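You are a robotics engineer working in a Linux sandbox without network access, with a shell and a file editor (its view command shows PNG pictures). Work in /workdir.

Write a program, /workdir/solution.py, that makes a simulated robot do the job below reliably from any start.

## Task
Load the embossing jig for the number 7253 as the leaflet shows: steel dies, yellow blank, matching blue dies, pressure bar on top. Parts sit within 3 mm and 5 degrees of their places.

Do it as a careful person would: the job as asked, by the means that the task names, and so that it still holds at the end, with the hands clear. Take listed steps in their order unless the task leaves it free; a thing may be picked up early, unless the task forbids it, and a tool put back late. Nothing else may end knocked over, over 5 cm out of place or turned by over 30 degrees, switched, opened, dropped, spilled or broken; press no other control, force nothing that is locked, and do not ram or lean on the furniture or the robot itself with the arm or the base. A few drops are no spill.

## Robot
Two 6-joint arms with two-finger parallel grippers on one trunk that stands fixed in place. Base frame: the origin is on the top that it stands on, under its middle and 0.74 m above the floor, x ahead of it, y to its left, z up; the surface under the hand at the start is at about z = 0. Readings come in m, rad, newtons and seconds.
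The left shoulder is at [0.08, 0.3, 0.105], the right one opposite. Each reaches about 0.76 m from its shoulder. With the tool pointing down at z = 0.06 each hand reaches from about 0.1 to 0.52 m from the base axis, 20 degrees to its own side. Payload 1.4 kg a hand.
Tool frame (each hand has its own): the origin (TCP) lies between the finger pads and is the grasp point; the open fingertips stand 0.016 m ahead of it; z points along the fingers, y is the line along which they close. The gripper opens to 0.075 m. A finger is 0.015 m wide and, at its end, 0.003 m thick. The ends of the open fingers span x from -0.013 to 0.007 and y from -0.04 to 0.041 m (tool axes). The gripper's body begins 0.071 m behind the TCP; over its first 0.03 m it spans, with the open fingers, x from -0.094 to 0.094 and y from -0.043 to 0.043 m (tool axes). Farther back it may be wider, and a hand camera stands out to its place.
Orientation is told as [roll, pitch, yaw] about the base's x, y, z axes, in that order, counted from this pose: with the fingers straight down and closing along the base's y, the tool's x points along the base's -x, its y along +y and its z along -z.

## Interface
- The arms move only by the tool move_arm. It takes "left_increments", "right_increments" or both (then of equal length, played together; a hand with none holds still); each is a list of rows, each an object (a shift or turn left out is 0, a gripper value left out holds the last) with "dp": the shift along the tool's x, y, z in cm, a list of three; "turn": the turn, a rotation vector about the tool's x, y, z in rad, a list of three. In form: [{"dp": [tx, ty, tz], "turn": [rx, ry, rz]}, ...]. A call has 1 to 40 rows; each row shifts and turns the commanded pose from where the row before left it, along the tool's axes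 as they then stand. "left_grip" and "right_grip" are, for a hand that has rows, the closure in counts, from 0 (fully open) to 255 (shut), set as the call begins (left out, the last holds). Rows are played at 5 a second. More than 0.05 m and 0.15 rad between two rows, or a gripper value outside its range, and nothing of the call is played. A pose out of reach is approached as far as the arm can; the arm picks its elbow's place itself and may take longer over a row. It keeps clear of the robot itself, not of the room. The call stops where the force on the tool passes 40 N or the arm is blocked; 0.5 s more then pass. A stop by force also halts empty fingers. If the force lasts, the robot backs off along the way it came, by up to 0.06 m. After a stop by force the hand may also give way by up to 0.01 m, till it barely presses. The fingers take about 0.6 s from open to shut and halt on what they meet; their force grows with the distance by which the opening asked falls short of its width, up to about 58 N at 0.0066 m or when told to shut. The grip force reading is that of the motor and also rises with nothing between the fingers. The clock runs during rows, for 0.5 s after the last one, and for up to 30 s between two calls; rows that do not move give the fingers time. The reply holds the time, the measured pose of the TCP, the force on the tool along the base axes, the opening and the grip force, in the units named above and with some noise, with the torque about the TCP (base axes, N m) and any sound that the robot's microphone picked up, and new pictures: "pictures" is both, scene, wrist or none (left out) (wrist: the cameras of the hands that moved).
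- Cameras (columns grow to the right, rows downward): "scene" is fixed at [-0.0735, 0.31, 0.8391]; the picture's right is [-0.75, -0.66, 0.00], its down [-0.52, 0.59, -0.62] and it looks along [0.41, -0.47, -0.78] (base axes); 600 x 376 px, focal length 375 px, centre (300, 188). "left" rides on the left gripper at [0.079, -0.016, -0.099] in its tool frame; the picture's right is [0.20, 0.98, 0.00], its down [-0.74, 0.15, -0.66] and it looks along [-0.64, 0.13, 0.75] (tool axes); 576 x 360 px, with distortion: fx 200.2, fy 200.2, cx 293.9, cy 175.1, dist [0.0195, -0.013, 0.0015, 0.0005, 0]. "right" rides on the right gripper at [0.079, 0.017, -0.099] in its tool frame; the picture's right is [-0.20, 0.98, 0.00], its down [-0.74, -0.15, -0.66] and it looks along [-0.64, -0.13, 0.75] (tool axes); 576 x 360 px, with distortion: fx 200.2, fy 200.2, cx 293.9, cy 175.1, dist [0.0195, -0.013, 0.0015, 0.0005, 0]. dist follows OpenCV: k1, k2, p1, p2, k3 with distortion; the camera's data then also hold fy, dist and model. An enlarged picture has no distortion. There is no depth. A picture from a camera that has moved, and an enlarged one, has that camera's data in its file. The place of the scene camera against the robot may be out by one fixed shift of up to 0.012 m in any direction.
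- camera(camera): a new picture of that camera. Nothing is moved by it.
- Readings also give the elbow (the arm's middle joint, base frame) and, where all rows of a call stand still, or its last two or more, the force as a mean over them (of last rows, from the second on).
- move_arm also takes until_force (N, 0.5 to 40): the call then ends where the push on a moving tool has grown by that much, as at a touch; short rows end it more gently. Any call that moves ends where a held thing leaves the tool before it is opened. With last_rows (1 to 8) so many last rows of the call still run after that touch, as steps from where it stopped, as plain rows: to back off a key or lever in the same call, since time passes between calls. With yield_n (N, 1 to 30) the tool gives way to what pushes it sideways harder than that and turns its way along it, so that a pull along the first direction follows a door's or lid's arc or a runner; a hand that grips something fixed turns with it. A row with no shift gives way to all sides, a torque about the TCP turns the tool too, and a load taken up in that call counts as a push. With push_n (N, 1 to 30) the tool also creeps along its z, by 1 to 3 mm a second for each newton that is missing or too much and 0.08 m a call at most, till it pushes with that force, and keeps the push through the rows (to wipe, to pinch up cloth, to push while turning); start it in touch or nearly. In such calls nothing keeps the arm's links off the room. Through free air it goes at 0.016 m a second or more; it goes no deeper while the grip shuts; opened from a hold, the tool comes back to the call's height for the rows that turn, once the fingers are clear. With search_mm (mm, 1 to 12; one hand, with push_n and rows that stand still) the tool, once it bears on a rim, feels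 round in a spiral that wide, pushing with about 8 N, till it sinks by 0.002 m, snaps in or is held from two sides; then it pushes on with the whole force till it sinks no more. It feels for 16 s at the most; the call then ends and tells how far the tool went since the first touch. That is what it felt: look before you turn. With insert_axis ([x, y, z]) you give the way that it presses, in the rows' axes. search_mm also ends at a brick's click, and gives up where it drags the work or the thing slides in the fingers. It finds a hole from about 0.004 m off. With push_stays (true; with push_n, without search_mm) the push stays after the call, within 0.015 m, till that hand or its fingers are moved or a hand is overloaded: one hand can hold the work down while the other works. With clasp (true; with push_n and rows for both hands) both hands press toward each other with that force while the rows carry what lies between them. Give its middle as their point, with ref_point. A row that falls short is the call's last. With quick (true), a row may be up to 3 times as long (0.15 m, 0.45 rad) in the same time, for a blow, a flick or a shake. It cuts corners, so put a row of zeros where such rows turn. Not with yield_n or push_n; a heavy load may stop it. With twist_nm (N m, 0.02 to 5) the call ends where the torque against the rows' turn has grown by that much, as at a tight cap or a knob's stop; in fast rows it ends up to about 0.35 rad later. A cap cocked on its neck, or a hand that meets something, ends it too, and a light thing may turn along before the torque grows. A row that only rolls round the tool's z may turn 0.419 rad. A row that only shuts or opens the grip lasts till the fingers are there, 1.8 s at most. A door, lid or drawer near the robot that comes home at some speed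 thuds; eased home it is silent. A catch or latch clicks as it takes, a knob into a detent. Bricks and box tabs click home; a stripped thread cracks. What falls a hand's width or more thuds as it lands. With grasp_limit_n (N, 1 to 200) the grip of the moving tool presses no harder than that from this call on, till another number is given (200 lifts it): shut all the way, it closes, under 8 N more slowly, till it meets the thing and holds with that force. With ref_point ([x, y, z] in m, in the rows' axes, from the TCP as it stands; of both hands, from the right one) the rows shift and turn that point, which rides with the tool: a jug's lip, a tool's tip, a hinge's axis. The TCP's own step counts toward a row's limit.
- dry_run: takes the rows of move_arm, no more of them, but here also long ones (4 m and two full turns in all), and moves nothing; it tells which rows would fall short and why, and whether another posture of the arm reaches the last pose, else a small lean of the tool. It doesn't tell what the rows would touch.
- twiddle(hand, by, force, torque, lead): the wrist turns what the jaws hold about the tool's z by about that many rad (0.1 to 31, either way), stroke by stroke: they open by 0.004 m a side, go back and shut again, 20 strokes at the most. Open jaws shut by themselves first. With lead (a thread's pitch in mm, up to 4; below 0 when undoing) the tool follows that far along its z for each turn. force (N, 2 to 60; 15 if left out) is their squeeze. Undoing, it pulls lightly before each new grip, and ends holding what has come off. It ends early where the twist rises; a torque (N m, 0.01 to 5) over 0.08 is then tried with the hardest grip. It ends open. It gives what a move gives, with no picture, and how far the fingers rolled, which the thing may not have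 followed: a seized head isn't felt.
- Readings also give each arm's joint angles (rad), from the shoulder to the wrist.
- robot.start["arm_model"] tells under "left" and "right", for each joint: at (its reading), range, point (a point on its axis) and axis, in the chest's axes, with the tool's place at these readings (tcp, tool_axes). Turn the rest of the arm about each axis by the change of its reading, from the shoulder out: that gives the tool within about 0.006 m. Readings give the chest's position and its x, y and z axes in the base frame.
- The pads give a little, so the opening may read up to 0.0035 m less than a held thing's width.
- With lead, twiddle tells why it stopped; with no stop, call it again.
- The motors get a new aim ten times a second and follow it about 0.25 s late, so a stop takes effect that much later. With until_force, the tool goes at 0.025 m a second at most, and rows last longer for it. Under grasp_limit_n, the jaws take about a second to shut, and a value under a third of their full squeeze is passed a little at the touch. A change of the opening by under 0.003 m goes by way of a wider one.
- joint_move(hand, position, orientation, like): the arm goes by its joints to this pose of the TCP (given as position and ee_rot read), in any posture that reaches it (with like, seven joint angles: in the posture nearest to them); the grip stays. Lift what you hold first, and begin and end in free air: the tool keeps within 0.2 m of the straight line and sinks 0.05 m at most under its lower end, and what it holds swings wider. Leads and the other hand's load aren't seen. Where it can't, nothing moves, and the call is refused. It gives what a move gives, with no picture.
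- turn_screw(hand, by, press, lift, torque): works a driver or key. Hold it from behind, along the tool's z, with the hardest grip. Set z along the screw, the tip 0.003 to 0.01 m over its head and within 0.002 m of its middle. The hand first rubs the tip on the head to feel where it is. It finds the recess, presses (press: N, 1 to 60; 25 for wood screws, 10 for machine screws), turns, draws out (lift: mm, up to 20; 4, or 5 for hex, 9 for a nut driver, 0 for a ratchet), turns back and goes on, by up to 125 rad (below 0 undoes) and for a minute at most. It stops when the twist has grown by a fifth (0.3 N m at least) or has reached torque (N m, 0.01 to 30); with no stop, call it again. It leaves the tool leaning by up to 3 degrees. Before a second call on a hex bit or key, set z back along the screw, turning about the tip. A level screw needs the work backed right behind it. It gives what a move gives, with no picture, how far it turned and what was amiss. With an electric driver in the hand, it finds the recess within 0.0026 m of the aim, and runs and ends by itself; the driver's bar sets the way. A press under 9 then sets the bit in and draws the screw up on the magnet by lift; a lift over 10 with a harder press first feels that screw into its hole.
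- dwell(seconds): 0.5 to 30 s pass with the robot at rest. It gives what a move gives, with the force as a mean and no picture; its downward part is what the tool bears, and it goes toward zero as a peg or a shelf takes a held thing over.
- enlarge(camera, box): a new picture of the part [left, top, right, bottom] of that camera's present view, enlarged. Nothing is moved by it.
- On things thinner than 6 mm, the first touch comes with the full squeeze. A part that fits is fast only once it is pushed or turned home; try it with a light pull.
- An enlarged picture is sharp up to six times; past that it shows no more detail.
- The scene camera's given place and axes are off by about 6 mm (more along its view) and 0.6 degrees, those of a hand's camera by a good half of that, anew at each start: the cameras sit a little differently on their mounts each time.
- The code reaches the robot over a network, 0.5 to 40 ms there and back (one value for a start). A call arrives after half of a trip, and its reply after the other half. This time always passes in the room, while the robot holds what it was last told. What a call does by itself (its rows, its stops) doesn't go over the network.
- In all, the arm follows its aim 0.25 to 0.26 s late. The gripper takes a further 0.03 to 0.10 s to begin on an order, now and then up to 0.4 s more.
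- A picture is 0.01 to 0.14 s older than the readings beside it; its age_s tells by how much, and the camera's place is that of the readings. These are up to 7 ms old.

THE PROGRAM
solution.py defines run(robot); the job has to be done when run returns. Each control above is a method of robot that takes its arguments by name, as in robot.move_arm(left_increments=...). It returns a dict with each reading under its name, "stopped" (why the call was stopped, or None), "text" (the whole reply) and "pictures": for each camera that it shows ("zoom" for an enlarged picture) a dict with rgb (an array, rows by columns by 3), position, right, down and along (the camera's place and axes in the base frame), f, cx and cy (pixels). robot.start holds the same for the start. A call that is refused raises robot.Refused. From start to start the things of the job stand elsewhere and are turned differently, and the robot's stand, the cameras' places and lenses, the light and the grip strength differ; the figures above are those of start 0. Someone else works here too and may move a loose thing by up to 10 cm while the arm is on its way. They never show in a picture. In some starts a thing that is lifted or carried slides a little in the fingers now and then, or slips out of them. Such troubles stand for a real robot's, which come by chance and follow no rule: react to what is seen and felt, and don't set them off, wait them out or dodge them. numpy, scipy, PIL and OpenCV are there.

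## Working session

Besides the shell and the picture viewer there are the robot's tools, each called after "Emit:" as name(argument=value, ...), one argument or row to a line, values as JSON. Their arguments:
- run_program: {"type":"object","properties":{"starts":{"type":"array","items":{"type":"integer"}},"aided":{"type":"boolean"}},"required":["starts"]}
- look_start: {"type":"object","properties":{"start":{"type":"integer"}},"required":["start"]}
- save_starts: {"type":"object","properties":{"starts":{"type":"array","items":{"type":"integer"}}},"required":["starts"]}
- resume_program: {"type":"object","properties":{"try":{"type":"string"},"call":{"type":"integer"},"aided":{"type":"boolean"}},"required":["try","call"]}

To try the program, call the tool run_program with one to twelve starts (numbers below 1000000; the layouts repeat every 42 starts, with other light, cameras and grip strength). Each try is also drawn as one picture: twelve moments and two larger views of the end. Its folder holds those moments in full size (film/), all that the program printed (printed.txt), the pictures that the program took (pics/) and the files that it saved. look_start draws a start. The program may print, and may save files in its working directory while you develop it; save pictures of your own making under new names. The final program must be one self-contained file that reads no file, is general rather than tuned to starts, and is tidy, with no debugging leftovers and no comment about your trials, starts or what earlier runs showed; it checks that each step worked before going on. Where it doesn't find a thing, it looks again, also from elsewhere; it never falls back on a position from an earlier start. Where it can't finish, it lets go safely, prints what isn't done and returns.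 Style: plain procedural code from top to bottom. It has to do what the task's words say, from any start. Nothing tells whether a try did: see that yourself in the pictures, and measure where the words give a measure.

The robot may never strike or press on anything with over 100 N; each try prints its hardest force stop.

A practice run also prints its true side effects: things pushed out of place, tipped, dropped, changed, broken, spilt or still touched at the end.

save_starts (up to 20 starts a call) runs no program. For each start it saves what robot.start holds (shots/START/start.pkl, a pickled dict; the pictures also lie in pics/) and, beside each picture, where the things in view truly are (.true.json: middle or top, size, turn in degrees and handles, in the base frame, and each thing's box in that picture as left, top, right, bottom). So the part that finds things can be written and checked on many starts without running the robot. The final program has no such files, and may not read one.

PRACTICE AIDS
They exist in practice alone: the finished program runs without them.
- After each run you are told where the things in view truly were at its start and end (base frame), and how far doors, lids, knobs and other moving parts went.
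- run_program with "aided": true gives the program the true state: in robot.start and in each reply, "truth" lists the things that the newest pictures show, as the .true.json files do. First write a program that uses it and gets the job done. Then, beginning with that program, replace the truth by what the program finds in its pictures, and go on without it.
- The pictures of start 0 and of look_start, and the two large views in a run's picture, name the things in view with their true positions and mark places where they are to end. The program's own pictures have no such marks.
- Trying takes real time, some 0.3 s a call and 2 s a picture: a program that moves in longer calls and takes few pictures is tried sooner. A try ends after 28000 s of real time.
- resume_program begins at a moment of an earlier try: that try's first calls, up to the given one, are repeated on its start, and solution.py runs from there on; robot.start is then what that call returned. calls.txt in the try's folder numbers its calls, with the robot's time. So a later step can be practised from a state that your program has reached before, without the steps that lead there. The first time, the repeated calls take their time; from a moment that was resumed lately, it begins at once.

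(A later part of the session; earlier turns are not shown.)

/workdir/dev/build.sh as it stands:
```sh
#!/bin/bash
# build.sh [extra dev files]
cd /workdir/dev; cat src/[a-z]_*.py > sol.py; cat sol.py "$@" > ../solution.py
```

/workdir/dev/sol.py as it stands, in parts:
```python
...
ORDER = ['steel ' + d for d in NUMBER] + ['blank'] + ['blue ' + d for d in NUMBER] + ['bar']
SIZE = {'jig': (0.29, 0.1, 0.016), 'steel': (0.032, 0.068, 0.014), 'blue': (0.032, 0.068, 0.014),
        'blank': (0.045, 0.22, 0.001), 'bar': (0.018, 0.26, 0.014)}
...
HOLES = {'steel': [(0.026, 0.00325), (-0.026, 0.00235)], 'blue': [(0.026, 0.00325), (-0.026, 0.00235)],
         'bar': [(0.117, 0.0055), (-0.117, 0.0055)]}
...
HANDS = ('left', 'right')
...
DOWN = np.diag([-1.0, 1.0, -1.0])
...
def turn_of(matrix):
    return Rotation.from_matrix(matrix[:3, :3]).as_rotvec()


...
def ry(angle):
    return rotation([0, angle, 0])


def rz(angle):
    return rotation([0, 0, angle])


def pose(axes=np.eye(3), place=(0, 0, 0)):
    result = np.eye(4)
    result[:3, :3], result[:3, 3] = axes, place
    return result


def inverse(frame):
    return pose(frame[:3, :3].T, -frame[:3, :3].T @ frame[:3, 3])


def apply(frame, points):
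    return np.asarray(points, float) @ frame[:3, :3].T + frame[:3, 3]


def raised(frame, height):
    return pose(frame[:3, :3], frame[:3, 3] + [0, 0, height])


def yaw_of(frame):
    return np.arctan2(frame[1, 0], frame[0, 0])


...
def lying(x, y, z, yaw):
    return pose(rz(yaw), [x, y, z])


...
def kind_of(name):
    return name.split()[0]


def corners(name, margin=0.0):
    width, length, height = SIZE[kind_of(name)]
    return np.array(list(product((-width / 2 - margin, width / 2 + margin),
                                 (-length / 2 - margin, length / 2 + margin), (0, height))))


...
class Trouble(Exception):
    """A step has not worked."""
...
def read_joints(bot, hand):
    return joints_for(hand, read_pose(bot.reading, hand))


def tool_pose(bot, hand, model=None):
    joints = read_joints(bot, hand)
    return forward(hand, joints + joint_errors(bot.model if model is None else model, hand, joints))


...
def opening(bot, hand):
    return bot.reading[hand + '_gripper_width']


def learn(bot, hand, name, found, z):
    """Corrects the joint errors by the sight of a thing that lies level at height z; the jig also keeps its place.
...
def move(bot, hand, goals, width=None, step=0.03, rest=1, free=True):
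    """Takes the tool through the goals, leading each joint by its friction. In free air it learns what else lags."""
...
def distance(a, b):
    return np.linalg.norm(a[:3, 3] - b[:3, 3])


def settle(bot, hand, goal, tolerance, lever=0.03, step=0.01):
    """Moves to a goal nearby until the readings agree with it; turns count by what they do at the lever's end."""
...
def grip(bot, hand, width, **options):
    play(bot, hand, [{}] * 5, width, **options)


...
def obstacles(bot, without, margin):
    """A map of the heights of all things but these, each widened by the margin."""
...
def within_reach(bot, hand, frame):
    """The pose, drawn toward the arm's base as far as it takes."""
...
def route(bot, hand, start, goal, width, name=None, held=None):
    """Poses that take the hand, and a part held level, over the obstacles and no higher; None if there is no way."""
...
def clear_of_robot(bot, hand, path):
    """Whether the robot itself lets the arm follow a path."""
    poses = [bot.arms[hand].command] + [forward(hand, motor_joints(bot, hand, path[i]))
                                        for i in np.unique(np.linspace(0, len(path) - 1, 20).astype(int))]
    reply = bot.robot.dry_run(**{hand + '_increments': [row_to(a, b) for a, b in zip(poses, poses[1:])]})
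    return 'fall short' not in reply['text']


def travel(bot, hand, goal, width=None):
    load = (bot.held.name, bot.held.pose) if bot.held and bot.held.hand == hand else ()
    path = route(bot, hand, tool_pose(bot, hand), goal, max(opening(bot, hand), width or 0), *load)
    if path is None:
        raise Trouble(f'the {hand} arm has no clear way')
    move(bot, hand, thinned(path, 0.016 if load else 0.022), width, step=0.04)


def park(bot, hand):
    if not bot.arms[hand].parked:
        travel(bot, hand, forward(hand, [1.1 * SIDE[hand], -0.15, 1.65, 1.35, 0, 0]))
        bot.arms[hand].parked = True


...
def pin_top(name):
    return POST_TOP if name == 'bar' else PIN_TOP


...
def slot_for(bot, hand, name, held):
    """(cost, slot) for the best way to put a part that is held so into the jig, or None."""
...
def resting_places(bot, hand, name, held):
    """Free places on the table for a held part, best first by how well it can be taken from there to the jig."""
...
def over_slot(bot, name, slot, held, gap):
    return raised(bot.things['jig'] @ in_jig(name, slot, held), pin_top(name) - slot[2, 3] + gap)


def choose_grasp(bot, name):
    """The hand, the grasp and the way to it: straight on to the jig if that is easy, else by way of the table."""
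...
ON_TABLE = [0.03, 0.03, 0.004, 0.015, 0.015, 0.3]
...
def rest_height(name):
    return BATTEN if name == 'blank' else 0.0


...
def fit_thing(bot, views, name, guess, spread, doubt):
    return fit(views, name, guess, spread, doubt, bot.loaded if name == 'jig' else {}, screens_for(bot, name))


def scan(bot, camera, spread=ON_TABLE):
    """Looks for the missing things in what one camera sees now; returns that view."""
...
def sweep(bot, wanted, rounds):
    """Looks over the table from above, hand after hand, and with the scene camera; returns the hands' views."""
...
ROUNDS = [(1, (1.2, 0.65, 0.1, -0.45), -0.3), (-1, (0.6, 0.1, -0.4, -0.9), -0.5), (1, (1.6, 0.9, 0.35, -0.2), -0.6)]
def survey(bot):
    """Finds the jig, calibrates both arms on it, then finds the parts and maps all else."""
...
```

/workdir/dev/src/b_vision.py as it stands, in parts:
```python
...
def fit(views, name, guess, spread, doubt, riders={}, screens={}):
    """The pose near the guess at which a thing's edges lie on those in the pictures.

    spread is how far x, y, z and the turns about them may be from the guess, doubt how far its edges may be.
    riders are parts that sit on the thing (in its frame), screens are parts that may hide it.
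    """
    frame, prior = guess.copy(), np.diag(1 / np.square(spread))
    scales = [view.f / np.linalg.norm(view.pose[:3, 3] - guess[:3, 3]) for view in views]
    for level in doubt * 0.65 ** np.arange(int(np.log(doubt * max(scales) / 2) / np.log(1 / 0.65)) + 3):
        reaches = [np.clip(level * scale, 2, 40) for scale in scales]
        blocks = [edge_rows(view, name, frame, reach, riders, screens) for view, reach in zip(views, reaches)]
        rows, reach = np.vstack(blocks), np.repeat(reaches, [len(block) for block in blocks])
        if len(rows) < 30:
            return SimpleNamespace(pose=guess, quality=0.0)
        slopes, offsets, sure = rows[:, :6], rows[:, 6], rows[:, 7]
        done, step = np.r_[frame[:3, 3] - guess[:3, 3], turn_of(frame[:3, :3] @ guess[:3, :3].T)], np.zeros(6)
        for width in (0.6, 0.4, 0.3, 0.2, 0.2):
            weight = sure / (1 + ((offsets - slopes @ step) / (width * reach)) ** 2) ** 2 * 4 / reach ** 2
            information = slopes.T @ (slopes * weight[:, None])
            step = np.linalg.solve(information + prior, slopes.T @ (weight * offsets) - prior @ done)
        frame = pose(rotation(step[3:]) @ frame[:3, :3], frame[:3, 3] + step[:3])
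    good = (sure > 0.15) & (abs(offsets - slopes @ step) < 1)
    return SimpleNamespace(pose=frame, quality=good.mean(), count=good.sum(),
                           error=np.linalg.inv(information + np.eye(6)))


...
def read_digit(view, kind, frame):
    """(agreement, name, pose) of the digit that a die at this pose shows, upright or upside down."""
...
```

```bash
cd /workdir/dev/src; python3 - <<'E'
s=open('b_vision.py').read()
s=s.replace("""    frame, prior = guess.copy(), np.diag(1 / np.square(spread))
""","""    frame, axes = guess.copy(), np.kron(np.eye(2), guess[:3, :3])
    prior = axes @ np.diag(1 / np.square(spread)) @ axes.T
""").replace("spread is how far x, y, z and the turns about them may be from the guess,","spread is how far it may be shifted along and turned about the guess's axes,")
open('b_vision.py','w').write(s)
E
cat > f_run.py <<'E'
# ---------------------------------------------------------------- picking up

IN_HAND = [0.003, 0.006, 0.004, 0.08, 0.03, 0.03]
ON_PINS = [0.004, 0.004, 0.004, 0.04, 0.04, 0.04]


def find(bot, name):
    if name not in bot.things:
        scan(bot, 'scene')
    if name not in bot.things:
        sweep(bot, [name], ROUNDS)
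    if name not in bot.things:
        raise Trouble(f'the {name} is nowhere to be seen')


def sight(bot, hand, name, doubt, teach=False):
    """Measures a part from close by; where it no longer lies as last seen, looks round for it."""
    guess, kind = bot.things[name], kind_of(name)
    view = look(bot, hand, apply(guess, corners(name, 0.006 + doubt)))
    found = fit_thing(bot, [view], name, guess, ON_TABLE, doubt)
    known = found.quality > 0.5
    if known and kind in ('steel', 'blue'):
        agreement, seen, frame = read_digit(view, kind, found.pose)
        known = agreement > 0.6 and seen == name and np.allclose(frame, found.pose)
    if not known:
        del bot.things[name]
        scan(bot, hand)
        if name not in bot.things or distance(bot.things[name], guess) > 0.02:
            raise Trouble(f'the {name} does not lie where it was seen')
        return
    frame = found.pose
    if teach and abs(frame[2, 3] - rest_height(name)) < 0.008:
        frame = learn(bot, hand, name, found, rest_height(name))
    bot.things[name] = lying(*frame[:3, 3], yaw_of(frame))


def lift(bot, hand, height):
    """Raises the hand, straight up as far as the arm reaches."""
    here = tool_pose(bot, hand)
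    move(bot, hand, [within_reach(bot, hand, raised(here, height * s)) for s in (0.1, 0.4, 0.7, 1)], step=0.008)


def see_held(bot, views=None):
    """Measures how the part lies in the fingers."""
    held = bot.held
    tool = tool_pose(bot, held.hand)
    if opening(bot, held.hand) < 0.01:
        bot.held = None
        bot.things.pop(held.name, None)
        raise Trouble(f'the {held.name} has slipped out of the fingers')
    views = views or [look(bot, held.hand, apply(tool @ held.pose, corners(held.name, 0.015)))]
    best = fit(views, held.name, tool @ held.pose, IN_HAND, 0.004)
    if best.quality < 0.6:
        for x, z, pitch, yaw in SLIDES:
            guess = tool @ pose(ry(pitch), [x, 0, z]) @ held.pose @ pose(rz(yaw))
            best = max(best, fit(views, held.name, guess, IN_HAND, 0.005), key=lambda found: found.quality)
    if best.quality < 0.35:
        raise Trouble(f'the {held.name} cannot be made out in the fingers')
    held.pose = inverse(tool) @ best.pose


SLIDES = ([(x, 0, 0, 0) for x in (-0.008, 0.008)] + [(0, 0.005, 0, 0)] + [(0, 0, pitch, 0) for pitch in (-0.3, -0.15, 0.15, 0.3)]
          + [(0, 0, 0, yaw) for yaw in (-0.5, -0.25, 0.25, 0.5)])


def pick(bot, name):
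    hand, grasp = choose_grasp(bot, name)
    planned = bot.things[name]
    travel(bot, hand, within_reach(bot, hand, raised(planned @ grasp.tool, 0.04)), grasp.wide)
    sight(bot, hand, name, 0.012, teach=True)
    if distance(bot.things[name], planned) > 0.025 or np.cos(yaw_of(bot.things[name]) - yaw_of(planned)) < 0.98:
        raise Trouble(f'the {name} has been moved')
    settle(bot, hand, raised(bot.things[name] @ grasp.tool, 0.02), 0.0015)
    sight(bot, hand, name, 0.004)
    bot.failed.append((name, hand, grasp))
    for _ in range(3):
        move(bot, hand, [bot.things[name] @ grasp.tool], step=0.005, rest=2)
        sight(bot, hand, name, 0.003)
        miss = (inverse(bot.things[name] @ grasp.tool) @ tool_pose(bot, hand))[:3, 3]
        if np.linalg.norm(miss * [0.6, 0.6, 1]) < 0.0012:
            break
    if np.linalg.norm(miss) > 0.005:
        raise Trouble(f'the fingers have not got down beside the {name}')
    in_tool = inverse(tool_pose(bot, hand)) @ bot.things[name]
    grip(bot, hand, 0.0, grasp_limit_n=30 if name == 'blank' else 200)
    if not grasp.span - 0.006 < opening(bot, hand) < grasp.wide - 0.002:
        grip(bot, hand, grasp.wide)
        raise Trouble(f'the fingers have missed the {name}')
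    in_tool[1, 3] = 0
    bot.held = SimpleNamespace(name=name, hand=hand, pose=in_tool, span=grasp.span)
    lift(bot, hand, 0.028)
    see_held(bot)
    bot.failed.pop()


# ---------------------------------------------------------------- putting down

def let_go(bot, extra):
    """Opens the fingers by a little and takes them up and away."""
    held = bot.held
    bot.things[held.name] = tool_pose(bot, held.hand) @ held.pose
    grip(bot, held.hand, opening(bot, held.hand) + 0.002 + extra)
    bot.held = None
    lift(bot, held.hand, 0.035)


def set_aside(bot):
    """Puts the held part on a free place of the table from which it can go on to the jig."""
    held, refused = bot.held, []
    for place in resting_places(bot, held.hand, held.name, held.pose)[:200]:
        if len(refused) > 5:
            break
        if any(distance(place, other) < 0.06 for other in refused):
            continue
        path = route(bot, held.hand, tool_pose(bot, held.hand), raised(place @ inverse(held.pose), 0.035), held.span,
                     held.name, held.pose)
        refused.append(place)
        if not path or not clear_of_robot(bot, held.hand, path + [place @ inverse(held.pose)]):
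            continue
        travel(bot, held.hand, path[-1])
        see_held(bot)
        settle(bot, held.hand, raised(place @ inverse(held.pose), 0.008), 0.003)
        move(bot, held.hand, [raised(place @ inverse(held.pose), -0.003)], step=0.004, rest=2, free=False)
        if (tool_pose(bot, held.hand) @ held.pose)[2, 3] > 0.006:
            lift(bot, held.hand, 0.03)
            continue
        let_go(bot, 0.014)
        frame = bot.things[held.name]
        bot.things[held.name] = lying(*frame[:2, 3], 0, yaw_of(frame))
        return
    raise Trouble(f'there is no free place for the {held.name}')


def see_work(bot, hand, name, frame, doubt):
    """Measures the jig, with a part at this pose on or over it; returns the views."""
    views = [look(bot, hand, apply(frame, corners(name, 0.018))),
             look(bot, hand, apply(bot.things['jig'], corners('jig', 0.015)))]
    bot.things[name] = frame
    found = fit_thing(bot, views, 'jig', bot.things['jig'], [0.01, 0.01, 0.004, 0.008, 0.008, 0.03], doubt)
    if found.quality < 0.45:
        del bot.things['jig']
        scan(bot, hand)
        raise Trouble('the jig does not stand where it was seen')
    bot.things['jig'] = learn(bot, hand, 'jig', found, 0) if doubt > 0.005 else found.pose
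    for view in views:
        view.pose = tool_pose(bot, hand) @ bot.arms[hand].mount
    return views


def misfit_on(bot, name, slot, frame):
    """How far the ends of a part at this pose lie beside their places, and how high it is over its seat."""
    ends = np.array([[0, y, 0] for y, _ in HOLES.get(kind_of(name), [(0.075, 0), (-0.075, 0)])])
    off = apply(inverse(bot.things['jig'] @ slot) @ frame, ends) - ends
    return np.linalg.norm(off[:, :2] * ([1, 0.5] if name == 'blank' else 1), axis=1).max(), off[:, 2]


def see_both(bot, slot, doubt=0.004):
    held = bot.held
    views = see_work(bot, held.hand, held.name, tool_pose(bot, held.hand) @ held.pose, doubt)
    see_held(bot, views[:1])
    return misfit_on(bot, held.name, slot, tool_pose(bot, held.hand) @ held.pose)


def insert(bot, slot):
    """Steers the held part over its pins by sight, lowers it to its seat and lets go."""
    held = bot.held
    name, hand, lever = held.name, held.hand, SIZE[kind_of(held.name)][1] / 2.4
    depth, low = pin_top(name) - slot[2, 3], 0.007 if name == 'bar' else 0.0045
    travel(bot, hand, over_slot(bot, name, slot, held.pose, 0.014))
    see_both(bot, slot, 0.012)
    for _ in range(4):
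        for _ in range(5):
            settle(bot, hand, over_slot(bot, name, slot, held.pose, low), 0.0006, lever)
            if see_both(bot, slot)[0] < 0.0008:
                break
        move(bot, hand, [over_slot(bot, name, slot, held.pose, -0.008)], step=0.002, rest=2, free=False)
        if see_both(bot, slot)[1].max() < depth - 0.003:
            break
        move(bot, hand, [over_slot(bot, name, slot, held.pose, low + 0.003)], step=0.004, free=False)
    else:
        raise Trouble(f'the {name} does not find its pins')
    for extra in (0.003, 0.009):
        move(bot, hand, [over_slot(bot, name, slot, held.pose, -depth - extra)], step=0.004, rest=2, free=False)
        if misfit_on(bot, name, slot, tool_pose(bot, hand) @ held.pose)[1].mean() < 0.002:
            break
    move(bot, hand, [raised(tool_pose(bot, hand), -0.0005)], free=False)
    let_go(bot, 0.005)


def check_seat(bot, hand, name, slot):
    """Notes the part as loaded if it is seen to sit in its place."""
    views = see_work(bot, hand, name, bot.things['jig'] @ slot, 0.004)
    found = fit_thing(bot, views[:1], name, bot.things[name], ON_PINS, 0.006)
    beside, above = misfit_on(bot, name, slot, found.pose)
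    if found.quality < 0.35 or beside > 0.003 or abs(above).max() > 0.003:
        bot.things[name] = found.pose
        raise Trouble(f'the {name} does not sit in its place')
    bot.loaded[name] = slot
    del bot.things[name]


# ---------------------------------------------------------------- the job

def load(bot, name):
    """Takes one part to its place in the jig, beginning anew after each trouble."""
    for _ in range(10):
        try:
            find(bot, 'jig')
            if not bot.held:
                find(bot, name)
                pick(bot, name)
            hand = bot.held.hand
            place = slot_for(bot, hand, name, bot.held.pose)
            if place is None:
                set_aside(bot)
                continue
            insert(bot, place[1])
            check_seat(bot, hand, name, place[1])
            return True
        except Trouble as trouble:
            print(f'{name}: {trouble}.')
            for hand in HANDS:
                if not bot.arms[hand].parked and tool_pose(bot, hand)[2, 3] < 0.07:
                    lift(bot, hand, 0.03)
    return False


def run(robot):
    bot = new_bot(robot)
    survey(bot)
    for name in ORDER:
        if not load(bot, name):
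            break
    for hand in HANDS:
        park(bot, hand)
    missing = [name for name in ORDER if name not in bot.loaded]
    print('Not done: ' + ', '.join(missing) + '.' if missing else 'The jig is loaded.')
E
cd ..; cat > dbg.py <<'E'


# ======================= development wrapper =======================
import pickle as _pk, time as _tm, traceback as _tb, os as _os, sys as _sys
np.set_printoptions(precision=1, suppress=True, linewidth=170)
_D = SimpleNamespace(calls=0, n=0, bot=None, t0=_tm.time(), truth={}, log=[])
def _p(*a): print('[%3d %4.0f]' % (_D.calls, _tm.time() - _D.t0), *a, flush=True)
def _fmt(T): return '%s r%s y%.1f' % (1000 * T[:3, 3], np.degrees([-T[1, 2], T[0, 2]]), np.degrees(yaw_of(T)))
class _R:
    def __init__(s, r): s.r = r; s.start = r.start; s.Refused = r.Refused
    def __getattr__(s, k):
        f = getattr(s.r, k)
        def g(**a):
            _D.calls += 1; o = f(**a)
            if o.get('truth'): _D.last_truth = o['truth']
            if k == 'dry_run' and 'short' in o['text']: _p('dry', o['text'][:200])
            if k == 'move_arm' and ('sound' in o['text'] or 'short' in o['text'] or o['stopped']): _p('MOVE', [l for l in o['text'].split('\n') if 'sound' in l or 'short' in l or 'stopped' in l])
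            return o
        return g
_look = look
def look(bot, camera, points=None):
    v = _look(bot, camera, points); v.id = _D.calls; v.camera = camera
    d = dict(vars(v)); d.pop('maps'); d['rgb'] = cv2.imencode('.png', v.rgb.astype(np.uint8))[1]; d['clear'] = cv2.imencode('.png', v.clear.astype(np.uint8))[1]
    d['cast'] = bot.lenses[camera].cast.copy()
    if camera in HANDS: d.update(tool=tool_pose(bot, camera), q=read_joints(bot, camera), side=bot.arms[camera].side.copy(), width=opening(bot, camera))
    _D.log.append(('view', d)); return v
_fit = fit
def fit(views, name, guess, spread, doubt, riders={}, screens={}):
    f = _fit(views, name, guess, spread, doubt, riders, screens)
    _D.log.append(('fit', dict(views=[v.id for v in views], poses=[v.pose.copy() for v in views], name=name, guess=guess, spread=spread, doubt=doubt, riders=dict(riders), screens=dict(screens), pose=f.pose, quality=f.quality, by=_sys._getframe(2).f_code.co_name if _sys._getframe(1).f_code.co_name == 'fit_thing' else _sys._getframe(1).f_code.co_name)))
    if VERBOSE > 1: _p('   fit', name, 'q%.2f' % f.quality, getattr(f, 'count', 0), _fmt(f.pose), 'moved', 1000 * (f.pose - guess)[:3, 3])
    return f
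def _wrap(name, after):
    f = globals()[name]
    def g(*a, **k):
        r = f(*a, **k); after(r, *a, **k); return r
    globals()[name] = g
VERBOSE = 1
_wrap('find_mount', lambda r, b, h: _p('mount', h, 1000 * b.arms[h].mount[:3, 3]))
_wrap('calibrate', lambda r, b, h: _p('calib', h, np.degrees(b.model[8 * HANDS.index(h):][:8]), _fmt(b.things['jig'])))
_wrap('choose_grasp', lambda r, b, n: _p('GRASP', n, r[0], 'cost %.1f span %.0f' % (r[1].cost, r[1].span * 1000), 'z-axis', 100 * r[1].tool[:3, 2], 'at', _fmt(b.things[n])))
_wrap('see_held', lambda r, b, v=None: None if v else _p(' held', 1000 * b.held.pose[:3, 3], np.degrees(turn_of(b.held.pose @ pose(DOWN @ rz(np.pi / 2 * round(yaw_of(inverse(b.held.pose) @ pose(DOWN)) / (np.pi / 2)))))), 'w%.1f' % (1000 * opening(b, b.held.hand))))
_wrap('see_both', lambda r, b, s, d=0: _p(' both beside %.1f above' % (1000 * r[0]), 1000 * r[1], 'rel', _fmt(inverse(b.things['jig'] @ s) @ tool_pose(b, b.held.hand) @ b.held.pose), 'q', *['%.2f' % e['quality'] for k, e in _D.log[-2:] if k == 'fit'], 'F', np.array(b.reading[b.held.hand + '_contact_force']), 'in', 1000 * b.held.pose[:3, 3]))
_wrap('set_aside', lambda r, b: _p(' aside'))
_wrap('check_seat', lambda r, b, h, n, s: _p('SEATED', n, _fmt(inverse(b.things['jig'] @ s) @ _D.log[-1][1]['pose']), 'q%.2f' % _D.log[-1][1]['quality'], 'jig', _fmt(b.things['jig'])))
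def _state(bot, tag):
    d = dict(vars(bot)); d['robot'] = None; d['reading'] = {k: v for k, v in bot.reading.items() if k != 'pictures'}; d['failed'] = []
    _pk.dump((d, _D.calls), open('state_%s.pkl' % tag.replace(' ', ''), 'wb'))
def _after_survey(r, b):
    for n, T in b.things.items(): _p('  thing', n, _fmt(T)) if VERBOSE > 1 else None
    _p('survey found', len(b.things)); cv2.imwrite('floor.png', np.clip(obstacles(b, [], 0) * 2500, 0, 255).astype(np.uint8).T[::-1, ::-1])
_wrap('survey', _after_survey)
_load = load
def load(bot, name):
    if name in bot.loaded: return True
    if STOP == name: raise SystemExit
    _state(bot, name); _p('=== LOAD', name, 'call', _D.calls); return _load(bot, name)
_run = run
RESUME = None; STOP = None
def run(robot):
    global new_bot, survey
    robot = _R(robot); _D.t0 = _tm.time()
    if RESUME:
        d, _D.calls = _pk.load(open(RESUME, 'rb')); bot = SimpleNamespace(**d); bot.robot = robot
        new_bot = lambda r: bot; survey = lambda b: None
    try: _run(robot)
    except SystemExit: pass
    except Exception: print(_tb.format_exc())
    _p('end'); _pk.dump(_D.log, open('log.pkl', 'wb'))
E
echo "VERBOSE=2; STOP='steel 2'" > opt.py; ./build.sh dbg.py opt.py; python3 -c "import sol"
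```

```text
(no output)
```

Emit:
run_program(
  starts=[1],
)

```text
start 1: the program ran to its end; ended at 875 s after 1810 calls; force stops 0; side effects: none; picture: runs/010_start1/film.png
truly, at the start (base frame, m): embossing jig middle [0.324, -0.024, 0.036], turned -109.0 degrees; plate blank middle [0.491, 0.138, 0.019], turned -95.0 degrees; pressure bar middle [0.517, -0.129, 0.007], turned 104.0 degrees; steel die middle [0.263, 0.272, 0.008], turned -29.0 degrees; steel die middle [0.424, 0.293, 0.008], turned -112.0 degrees; steel die middle [0.292, 0.183, 0.008], turned 178.0 degrees; steel die middle [0.138, 0.006, 0.008], turned 43.0 degrees; nylon die middle [0.391, -0.295, 0.007], turned -157.0 degrees; nylon die middle [0.486, -0.36, 0.007], turned 80.0 degrees; nylon die middle [0.436, -0.434, 0.007], turned 43.0 degrees; nylon die middle [0.232, -0.304, 0.007], turned -97.0 degrees; wooden batten middle [0.491, 0.138, 0.009], turned -95.0 degrees; reflective tape roll middle [0.61, 0.43, 0.013], turned -180.0 degrees; reflective tape roll middle [0.62, -0.46, 0.013], turned 180.0 degrees; reflective tape roll middle [0.71, 0.38, 0.013], turned 180.0 degrees; reflective tape roll middle [0.62, 0.55, 0.013], turned -180.0 degrees
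truly, at the end (base frame, m): embossing jig middle [0.324, -0.024, 0.036], turned -109.0 degrees; plate blank middle [0.491, 0.138, 0.019], turned -95.0 degrees; pressure bar middle [0.517, -0.129, 0.007], turned 104.0 degrees; steel die middle [0.263, 0.272, 0.008], turned -29.0 degrees; steel die middle [0.424, 0.293, 0.008], turned -112.0 degrees; steel die middle [0.292, 0.183, 0.008], turned 178.0 degrees; steel die middle [0.138, 0.006, 0.008], turned 43.0 degrees; nylon die middle [0.391, -0.295, 0.007], turned -157.0 degrees; nylon die middle [0.486, -0.36, 0.007], turned 80.0 degrees; nylon die middle [0.436, -0.434, 0.007], turned 43.0 degrees; nylon die middle [0.232, -0.304, 0.007], turned -97.0 degrees; printing screen middle [0.405, 0.69, 0.01], turned -87.0 degrees
   fit steel 5 q0.08 17 [710.1 844.2   0. ] r[-0.1 -0. ] y-131.5 moved [ 1.1 -1.8  0. ]
[1778 1805]    fit steel 3 q0.06 12 [709.9 844.   -0. ] r[-0.1  0. ] y48.8 moved [-0.2 -0.2 -0. ]
[1779 1807]    fit steel 5 q0.10 22 [621.1 903.5   0. ] r[-0.1 -0.1] y163.4 moved [ 0.1 -0.5  0. ]
[1779 1807]    fit steel 7 q0.09 19 [620.8 903.4   0.4] r[-0.  -0.1] y-16.7 moved [-0.3 -0.1  0.4]
[1780 1808]    fit steel 5 q0.11 25 [621.4 903.6  -0. ] r[-0. -0.] y163.6 moved [-0.6 -2.4 -0. ]
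[1780 1808]    fit steel 7 q0.09 19 [621.4 904.   -0.1] r[-0. -0.] y-16.7 moved [ 0.1  0.4 -0. ]
[1781 1809]    fit steel 5 q0.12 26 [622.8 909.9   0.8] r[ 0.2 -0.1] y163.5 moved [-2.2 -0.1  0.8]
[1781 1809]    fit steel 7 q0.12 24 [622.5 909.6   1. ] r[ 0.3 -0.1] y163.4 moved [-0.3 -0.3  0.2]
[1782 1810]    fit steel 7 q0.14 29 [691.8 923.2  -0.1] r[-0. -0.] y-53.9 moved [ 0.8  1.2 -0.1]
[1782 1810]    fit steel 7 q0.14 28 [691.9 923.3  -0.1] r[-0. -0.] y-53.9 moved [ 0.1  0.1 -0. ]
[1783 1811]    fit steel 3 q0.05 11 [674.2 946.6   0.1] r[ 0.  -0.1] y17.4 moved [ 0.2 -0.4  0.1]
[1783 1811]    fit steel 3 q0.06 13 [674.5 947.1   0.2] r[0. 0.] y18.1 moved [0.4 0.5 0.1]
[1784 1812]    fit steel 5 q0.05 11 [416.8 960.7   0.1] r[0. 0.] y-109.5 moved [0.8 2.7 0.1]
[1784 1812]    fit steel 7 q0.09 18 [418.1 961.4   0.1] r[0. 0.] y-106.6 moved [1.2 0.7 0. ]
[1785 1813]    fit steel 7 q0.17 36 [636.5 953.9  -0.4] r[-0.2  0.1] y-16.8 moved [ 0.5 -0.1 -0.4]
[1785 1813]    fit steel 7 q0.17 36 [636.6 954.   -0.5] r[-0.2  0.1] y-16.8 moved [ 0.1  0.2 -0.1]
[1786 1814]    fit steel 7 q0.10 20 [681.3 954.5  -0.2] r[-0.  -0.1] y179.9 moved [ 0.3 -1.5 -0.2]
[1786 1814]    fit steel 7 q0.07 15 [681.1 954.5   0.1] r[ 0.1 -0.1] y179.8 moved [-0.2 -0.   0.3]
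[1787 1816]    fit steel 5 q0.02 4 [574.1 995.   -0. ] r[-0.  0.] y91.8 moved [-2.9 -0.  -0. ]
[1787 1816]    fit steel 5 q0.01 3 [572.8 992.6  -0. ] r[0. 0.] y-84.8 moved [-1.3 -2.3  0. ]
[1788 1817]    fit steel 7 q0.18 37 [645.  983.8   0.5] r[ 0.2 -0.1] y-16.6 moved [ 0.  -0.2  0.5]
[1788 1817]    fit steel 3 q0.17 36 [644.9 983.7   0.6] r[ 0.2 -0.1] y-16.6 moved [-0.1 -0.1  0.1]
[1805 1838] GRASP steel 7 left cost 0.0 span 32 z-axis [   0.    0. -100.] at [257.1 269.1  -9.1] r[0.3 1.4] y-28.8
[1807 1842]    fit steel 7 q0.30 53 [256.8 261.7  -0.7] r[0.3 1.5] y-29.4 moved [-0.3 -7.4  8.4]
steel 7: the steel 7 does not lie where it was seen.
Not done: steel 7, steel 2, steel 5, steel 3, blank, blue 7, blue 2, blue 5, blue 3, bar.
[1810 1848] end
```

```bash
cd /workdir/dev; wc -l src/*.py dbg.py opt.py build.sh; cat build.sh; cat src/a_geometry.py
```

```text
  165 src/a_geometry.py
  354 src/b_vision.py
  166 src/c_motion.py
  285 src/d_plan.py
  153 src/e_job.py
  237 src/f_run.py
   69 dbg.py
    1 opt.py
    3 build.sh
 1433 total
#!/bin/bash
# build.sh [extra dev files]
cd /workdir/dev; cat src/[a-z]_*.py > sol.py; cat sol.py "$@" > ../solution.py
"""Loads the embossing jig: steel dies, yellow blank, blue dies, pressure bar.

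The hand cameras find the things and measure their poses by fitting edge models to the pictures. Each part is
picked up, turned or handed over by way of the table where the arms need that, steered over its pins by sight
and lowered. Lengths are in metres, angles in radians, poses are 4 x 4 matrices in the base frame.
"""
from functools import lru_cache
from itertools import product
from types import SimpleNamespace

import cv2
import numpy as np
from scipy.spatial.transform import Rotation

# ---------------------------------------------------------------- the things
# A thing's frame has its origin under its middle. A part's x runs across it and its y along it, toward the top
# of the digit. The jig's x runs along it and its y away from the yellow stripe.

NUMBER = '7253'
ORDER = ['steel ' + d for d in NUMBER] + ['blank'] + ['blue ' + d for d in NUMBER] + ['bar']
SIZE = {'jig': (0.29, 0.1, 0.016), 'steel': (0.032, 0.068, 0.014), 'blue': (0.032, 0.068, 0.014),
        'blank': (0.045, 0.22, 0.001), 'bar': (0.018, 0.26, 0.014)}
COLOUR = {'jig': 'green', 'steel': 'grey', 'blue': 'blue', 'blank': 'yellow', 'bar': 'red'}
SEAT = {'steel': 0.016, 'blank': 0.032, 'blue': 0.033, 'bar': 0.047}
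BATTEN, RELIEF, PIN_TOP, POST_TOP = 0.018, 0.002, 0.045, 0.0655
# Holes as (y, radius); pins and posts as (x, y, radius, radius of the tip, top).
HOLES = {'steel': [(0.026, 0.00325), (-0.026, 0.00235)], 'blue': [(0.026, 0.00325), (-0.026, 0.00235)],
         'bar': [(0.117, 0.0055), (-0.117, 0.0055)]}
PINS = [(x, y, radius, tip, PIN_TOP) for x in (-0.075, -0.025, 0.025, 0.075)
        for y, radius, tip in ((0.026, 0.0027, 0.0021), (-0.026, 0.00175, 0.0013))]
PINS += [(x, 0.0, 0.00465, 0.0037, POST_TOP) for x in (-0.117, 0.117)]
# Outlines of the digits, anticlockwise, in tenths of a millimetre.
DIGITS = {
    '7': """102,149 -102,149 -102,100 45,100 2,33 -32,-29 -53,-94 -58,-149 3,-149 7,-103 18,-57 30,-25 52,21
            102,102""",
    '2': """-57,138 -73,127 -87,111 -97,88 -100,69 -44,65 -35,86 -24,99 -7,105 10,105 23,101 34,91 39,78 39,55
            32,38 23,26 3,6 -51,-38 -90,-84 -104,-109 -104,-149 103,-149 103,-104 -33,-104 -19,-79 9,-54 62,-11
            86,19 94,34 98,51 97,87 89,109 81,120 65,134 49,142 20,150 -25,148""",
    '5': """-88,149 -98,-16 -42,-16 -33,-7 -18,1 -9,3 15,1 30,-7 39,-18 46,-38 46,-57 38,-82 26,-94 10,-101
            -11,-102 -32,-95 -41,-86 -50,-68 -106,-73 -101,-95 -93,-110 -76,-128 -47,-143 -17,-150 13,-150
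            43,-142 71,-127 88,-109 98,-92 105,-69 106,-28 98,1 85,21 73,32 54,43 26,50 -4,49 -41,34 -36,106
            89,106 89,149""",
    '3': """12,150 -24,147 -56,137 -84,113 -93,98 -99,69 -45,65 -37,86 -25,97 -10,103 3,103 23,98 31,90 38,74
            36,49 22,33 8,27 -31,24 -31,-21 7,-21 32,-31 44,-48 45,-69 39,-86 23,-99 -5,-103 -30,-94 -42,-80
            -48,-63 -105,-67 -102,-85 -93,-106 -84,-119 -63,-136 -37,-146 -19,-150 29,-148 59,-139 76,-128
            89,-115 103,-80 104,-59 101,-41 88,-19 76,-9 44,5 76,23 87,36 96,63 96,83 84,115 67,132 45,143"""}
DIGITS = {d: np.array([p.split(',') for p in text.split()], float) / 1e4 for d, text in DIGITS.items()}

# ---------------------------------------------------------------- the arms
# Joints: turn of the base, shoulder, elbow, wrist pitch, wrist side tilt, roll.

HANDS = ('left', 'right')
SIDE = {'left': 1, 'right': -1}
BASE = {hand: np.array([0.06, 0.3 * SIDE[hand], 0.105]) for hand in HANDS}
SHOULDER, UPPER_ARM, FOREARM, KINK, WRIST = 0.02, 0.264, np.hypot(0.245, 0.06), np.arctan2(0.06, 0.245), 0.074
TOOL = np.array([0.044, 0.0, 0.1663])
LIMITS = np.array([[-2.58, 2.58], [-1.536, 2.059], [KINK + 0.15, 3.054], [-1.536, 1.536], [-1.535, 1.535],
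                   [-2.059, 2.059]])
DOWN = np.diag([-1.0, 1.0, -1.0])
FRICTION = np.radians([0.08, 0.42, 0.45, 0.17, 0.14, 0.15])
OPEN = 0.075


def rotation(vector):
    return cv2.Rodrigues(np.asarray(vector, float).reshape(3, 1))[0]


def turn_of(matrix):
    return Rotation.from_matrix(matrix[:3, :3]).as_rotvec()


def rx(angle):
    return rotation([angle, 0, 0])


def ry(angle):
    return rotation([0, angle, 0])


def rz(angle):
    return rotation([0, 0, angle])


def pose(axes=np.eye(3), place=(0, 0, 0)):
    result = np.eye(4)
    result[:3, :3], result[:3, 3] = axes, place
    return result


def inverse(frame):
    return pose(frame[:3, :3].T, -frame[:3, :3].T @ frame[:3, 3])


def apply(frame, points):
    return np.asarray(points, float) @ frame[:3, :3].T + frame[:3, 3]


def raised(frame, height):
    return pose(frame[:3, :3], frame[:3, 3] + [0, 0, height])


def yaw_of(frame):
    return np.arctan2(frame[1, 0], frame[0, 0])


def tilt_of(frame):
    return np.arccos(np.clip(frame[2, 2], -1, 1))


def lying(x, y, z, yaw):
    return pose(rz(yaw), [x, y, z])


def wrap(angle):
    return (angle + np.pi) % (2 * np.pi) - np.pi


def unit(vectors):
    return vectors / (np.linalg.norm(vectors, axis=-1, keepdims=True) + 1e-12)


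def ramp(value, zero, one):
    return np.clip((value - zero) / (one - zero), 0, 1)


def kind_of(name):
    return name.split()[0]


def corners(name, margin=0.0):
    width, length, height = SIZE[kind_of(name)]
    return np.array(list(product((-width / 2 - margin, width / 2 + margin),
                                 (-length / 2 - margin, length / 2 + margin), (0, height))))


def slots(name):
    """The poses in the jig's frame that are right for a part."""
    kind = kind_of(name)
    if kind in ('steel', 'blue'):
        return [lying(0.05 * (NUMBER.index(name[-1]) - 1.5), 0, SEAT[kind], 0)]
    return [lying(0, 0, SEAT[kind], yaw) for yaw in (np.pi / 2, -np.pi / 2)]


def forward(hand, joints):
    base, shoulder, elbow, wrist, side, roll = joints
    forearm, pitch = shoulder + elbow - KINK, shoulder + elbow + wrist - np.pi
    out = SHOULDER + UPPER_ARM * np.sin(shoulder) + FOREARM * np.sin(forearm) - WRIST * np.sin(pitch)
    up = UPPER_ARM * np.cos(shoulder) + FOREARM * np.cos(forearm) - WRIST * np.cos(pitch)
    axes = rz(base) @ ry(pitch) @ rx(side) @ rz(roll) @ DOWN
    return pose(axes, BASE[hand] + [out * np.cos(base), out * np.sin(base), up] + axes @ TOOL)


def joints_for(hand, tool):
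    """The joints for a tool pose; beyond its reach the arm is stretched toward it."""
    wrist = tool[:3, 3] - tool[:3, :3] @ TOOL - BASE[hand]
    base = np.arctan2(wrist[1], wrist[0])
    axes = rz(-base) @ tool[:3, :3] @ DOWN
    side, pitch = -np.arcsin(np.clip(axes[1, 2], -1, 1)), np.arctan2(axes[0, 2], axes[2, 2])
    out, up = np.hypot(wrist[0], wrist[1]) - SHOULDER + WRIST * np.sin(pitch), wrist[2] + WRIST * np.cos(pitch)
    bend = np.arccos(np.clip((out ** 2 + up ** 2 - UPPER_ARM ** 2 - FOREARM ** 2) / (2 * UPPER_ARM * FOREARM), -1, 1))
    shoulder = np.arctan2(out, up) - np.arctan2(FOREARM * np.sin(bend), UPPER_ARM + FOREARM * np.cos(bend))
    return np.array([base, shoulder, bend + KINK, np.pi + pitch - shoulder - bend - KINK, side,
                     np.arctan2(axes[1, 0], axes[1, 1])])
```

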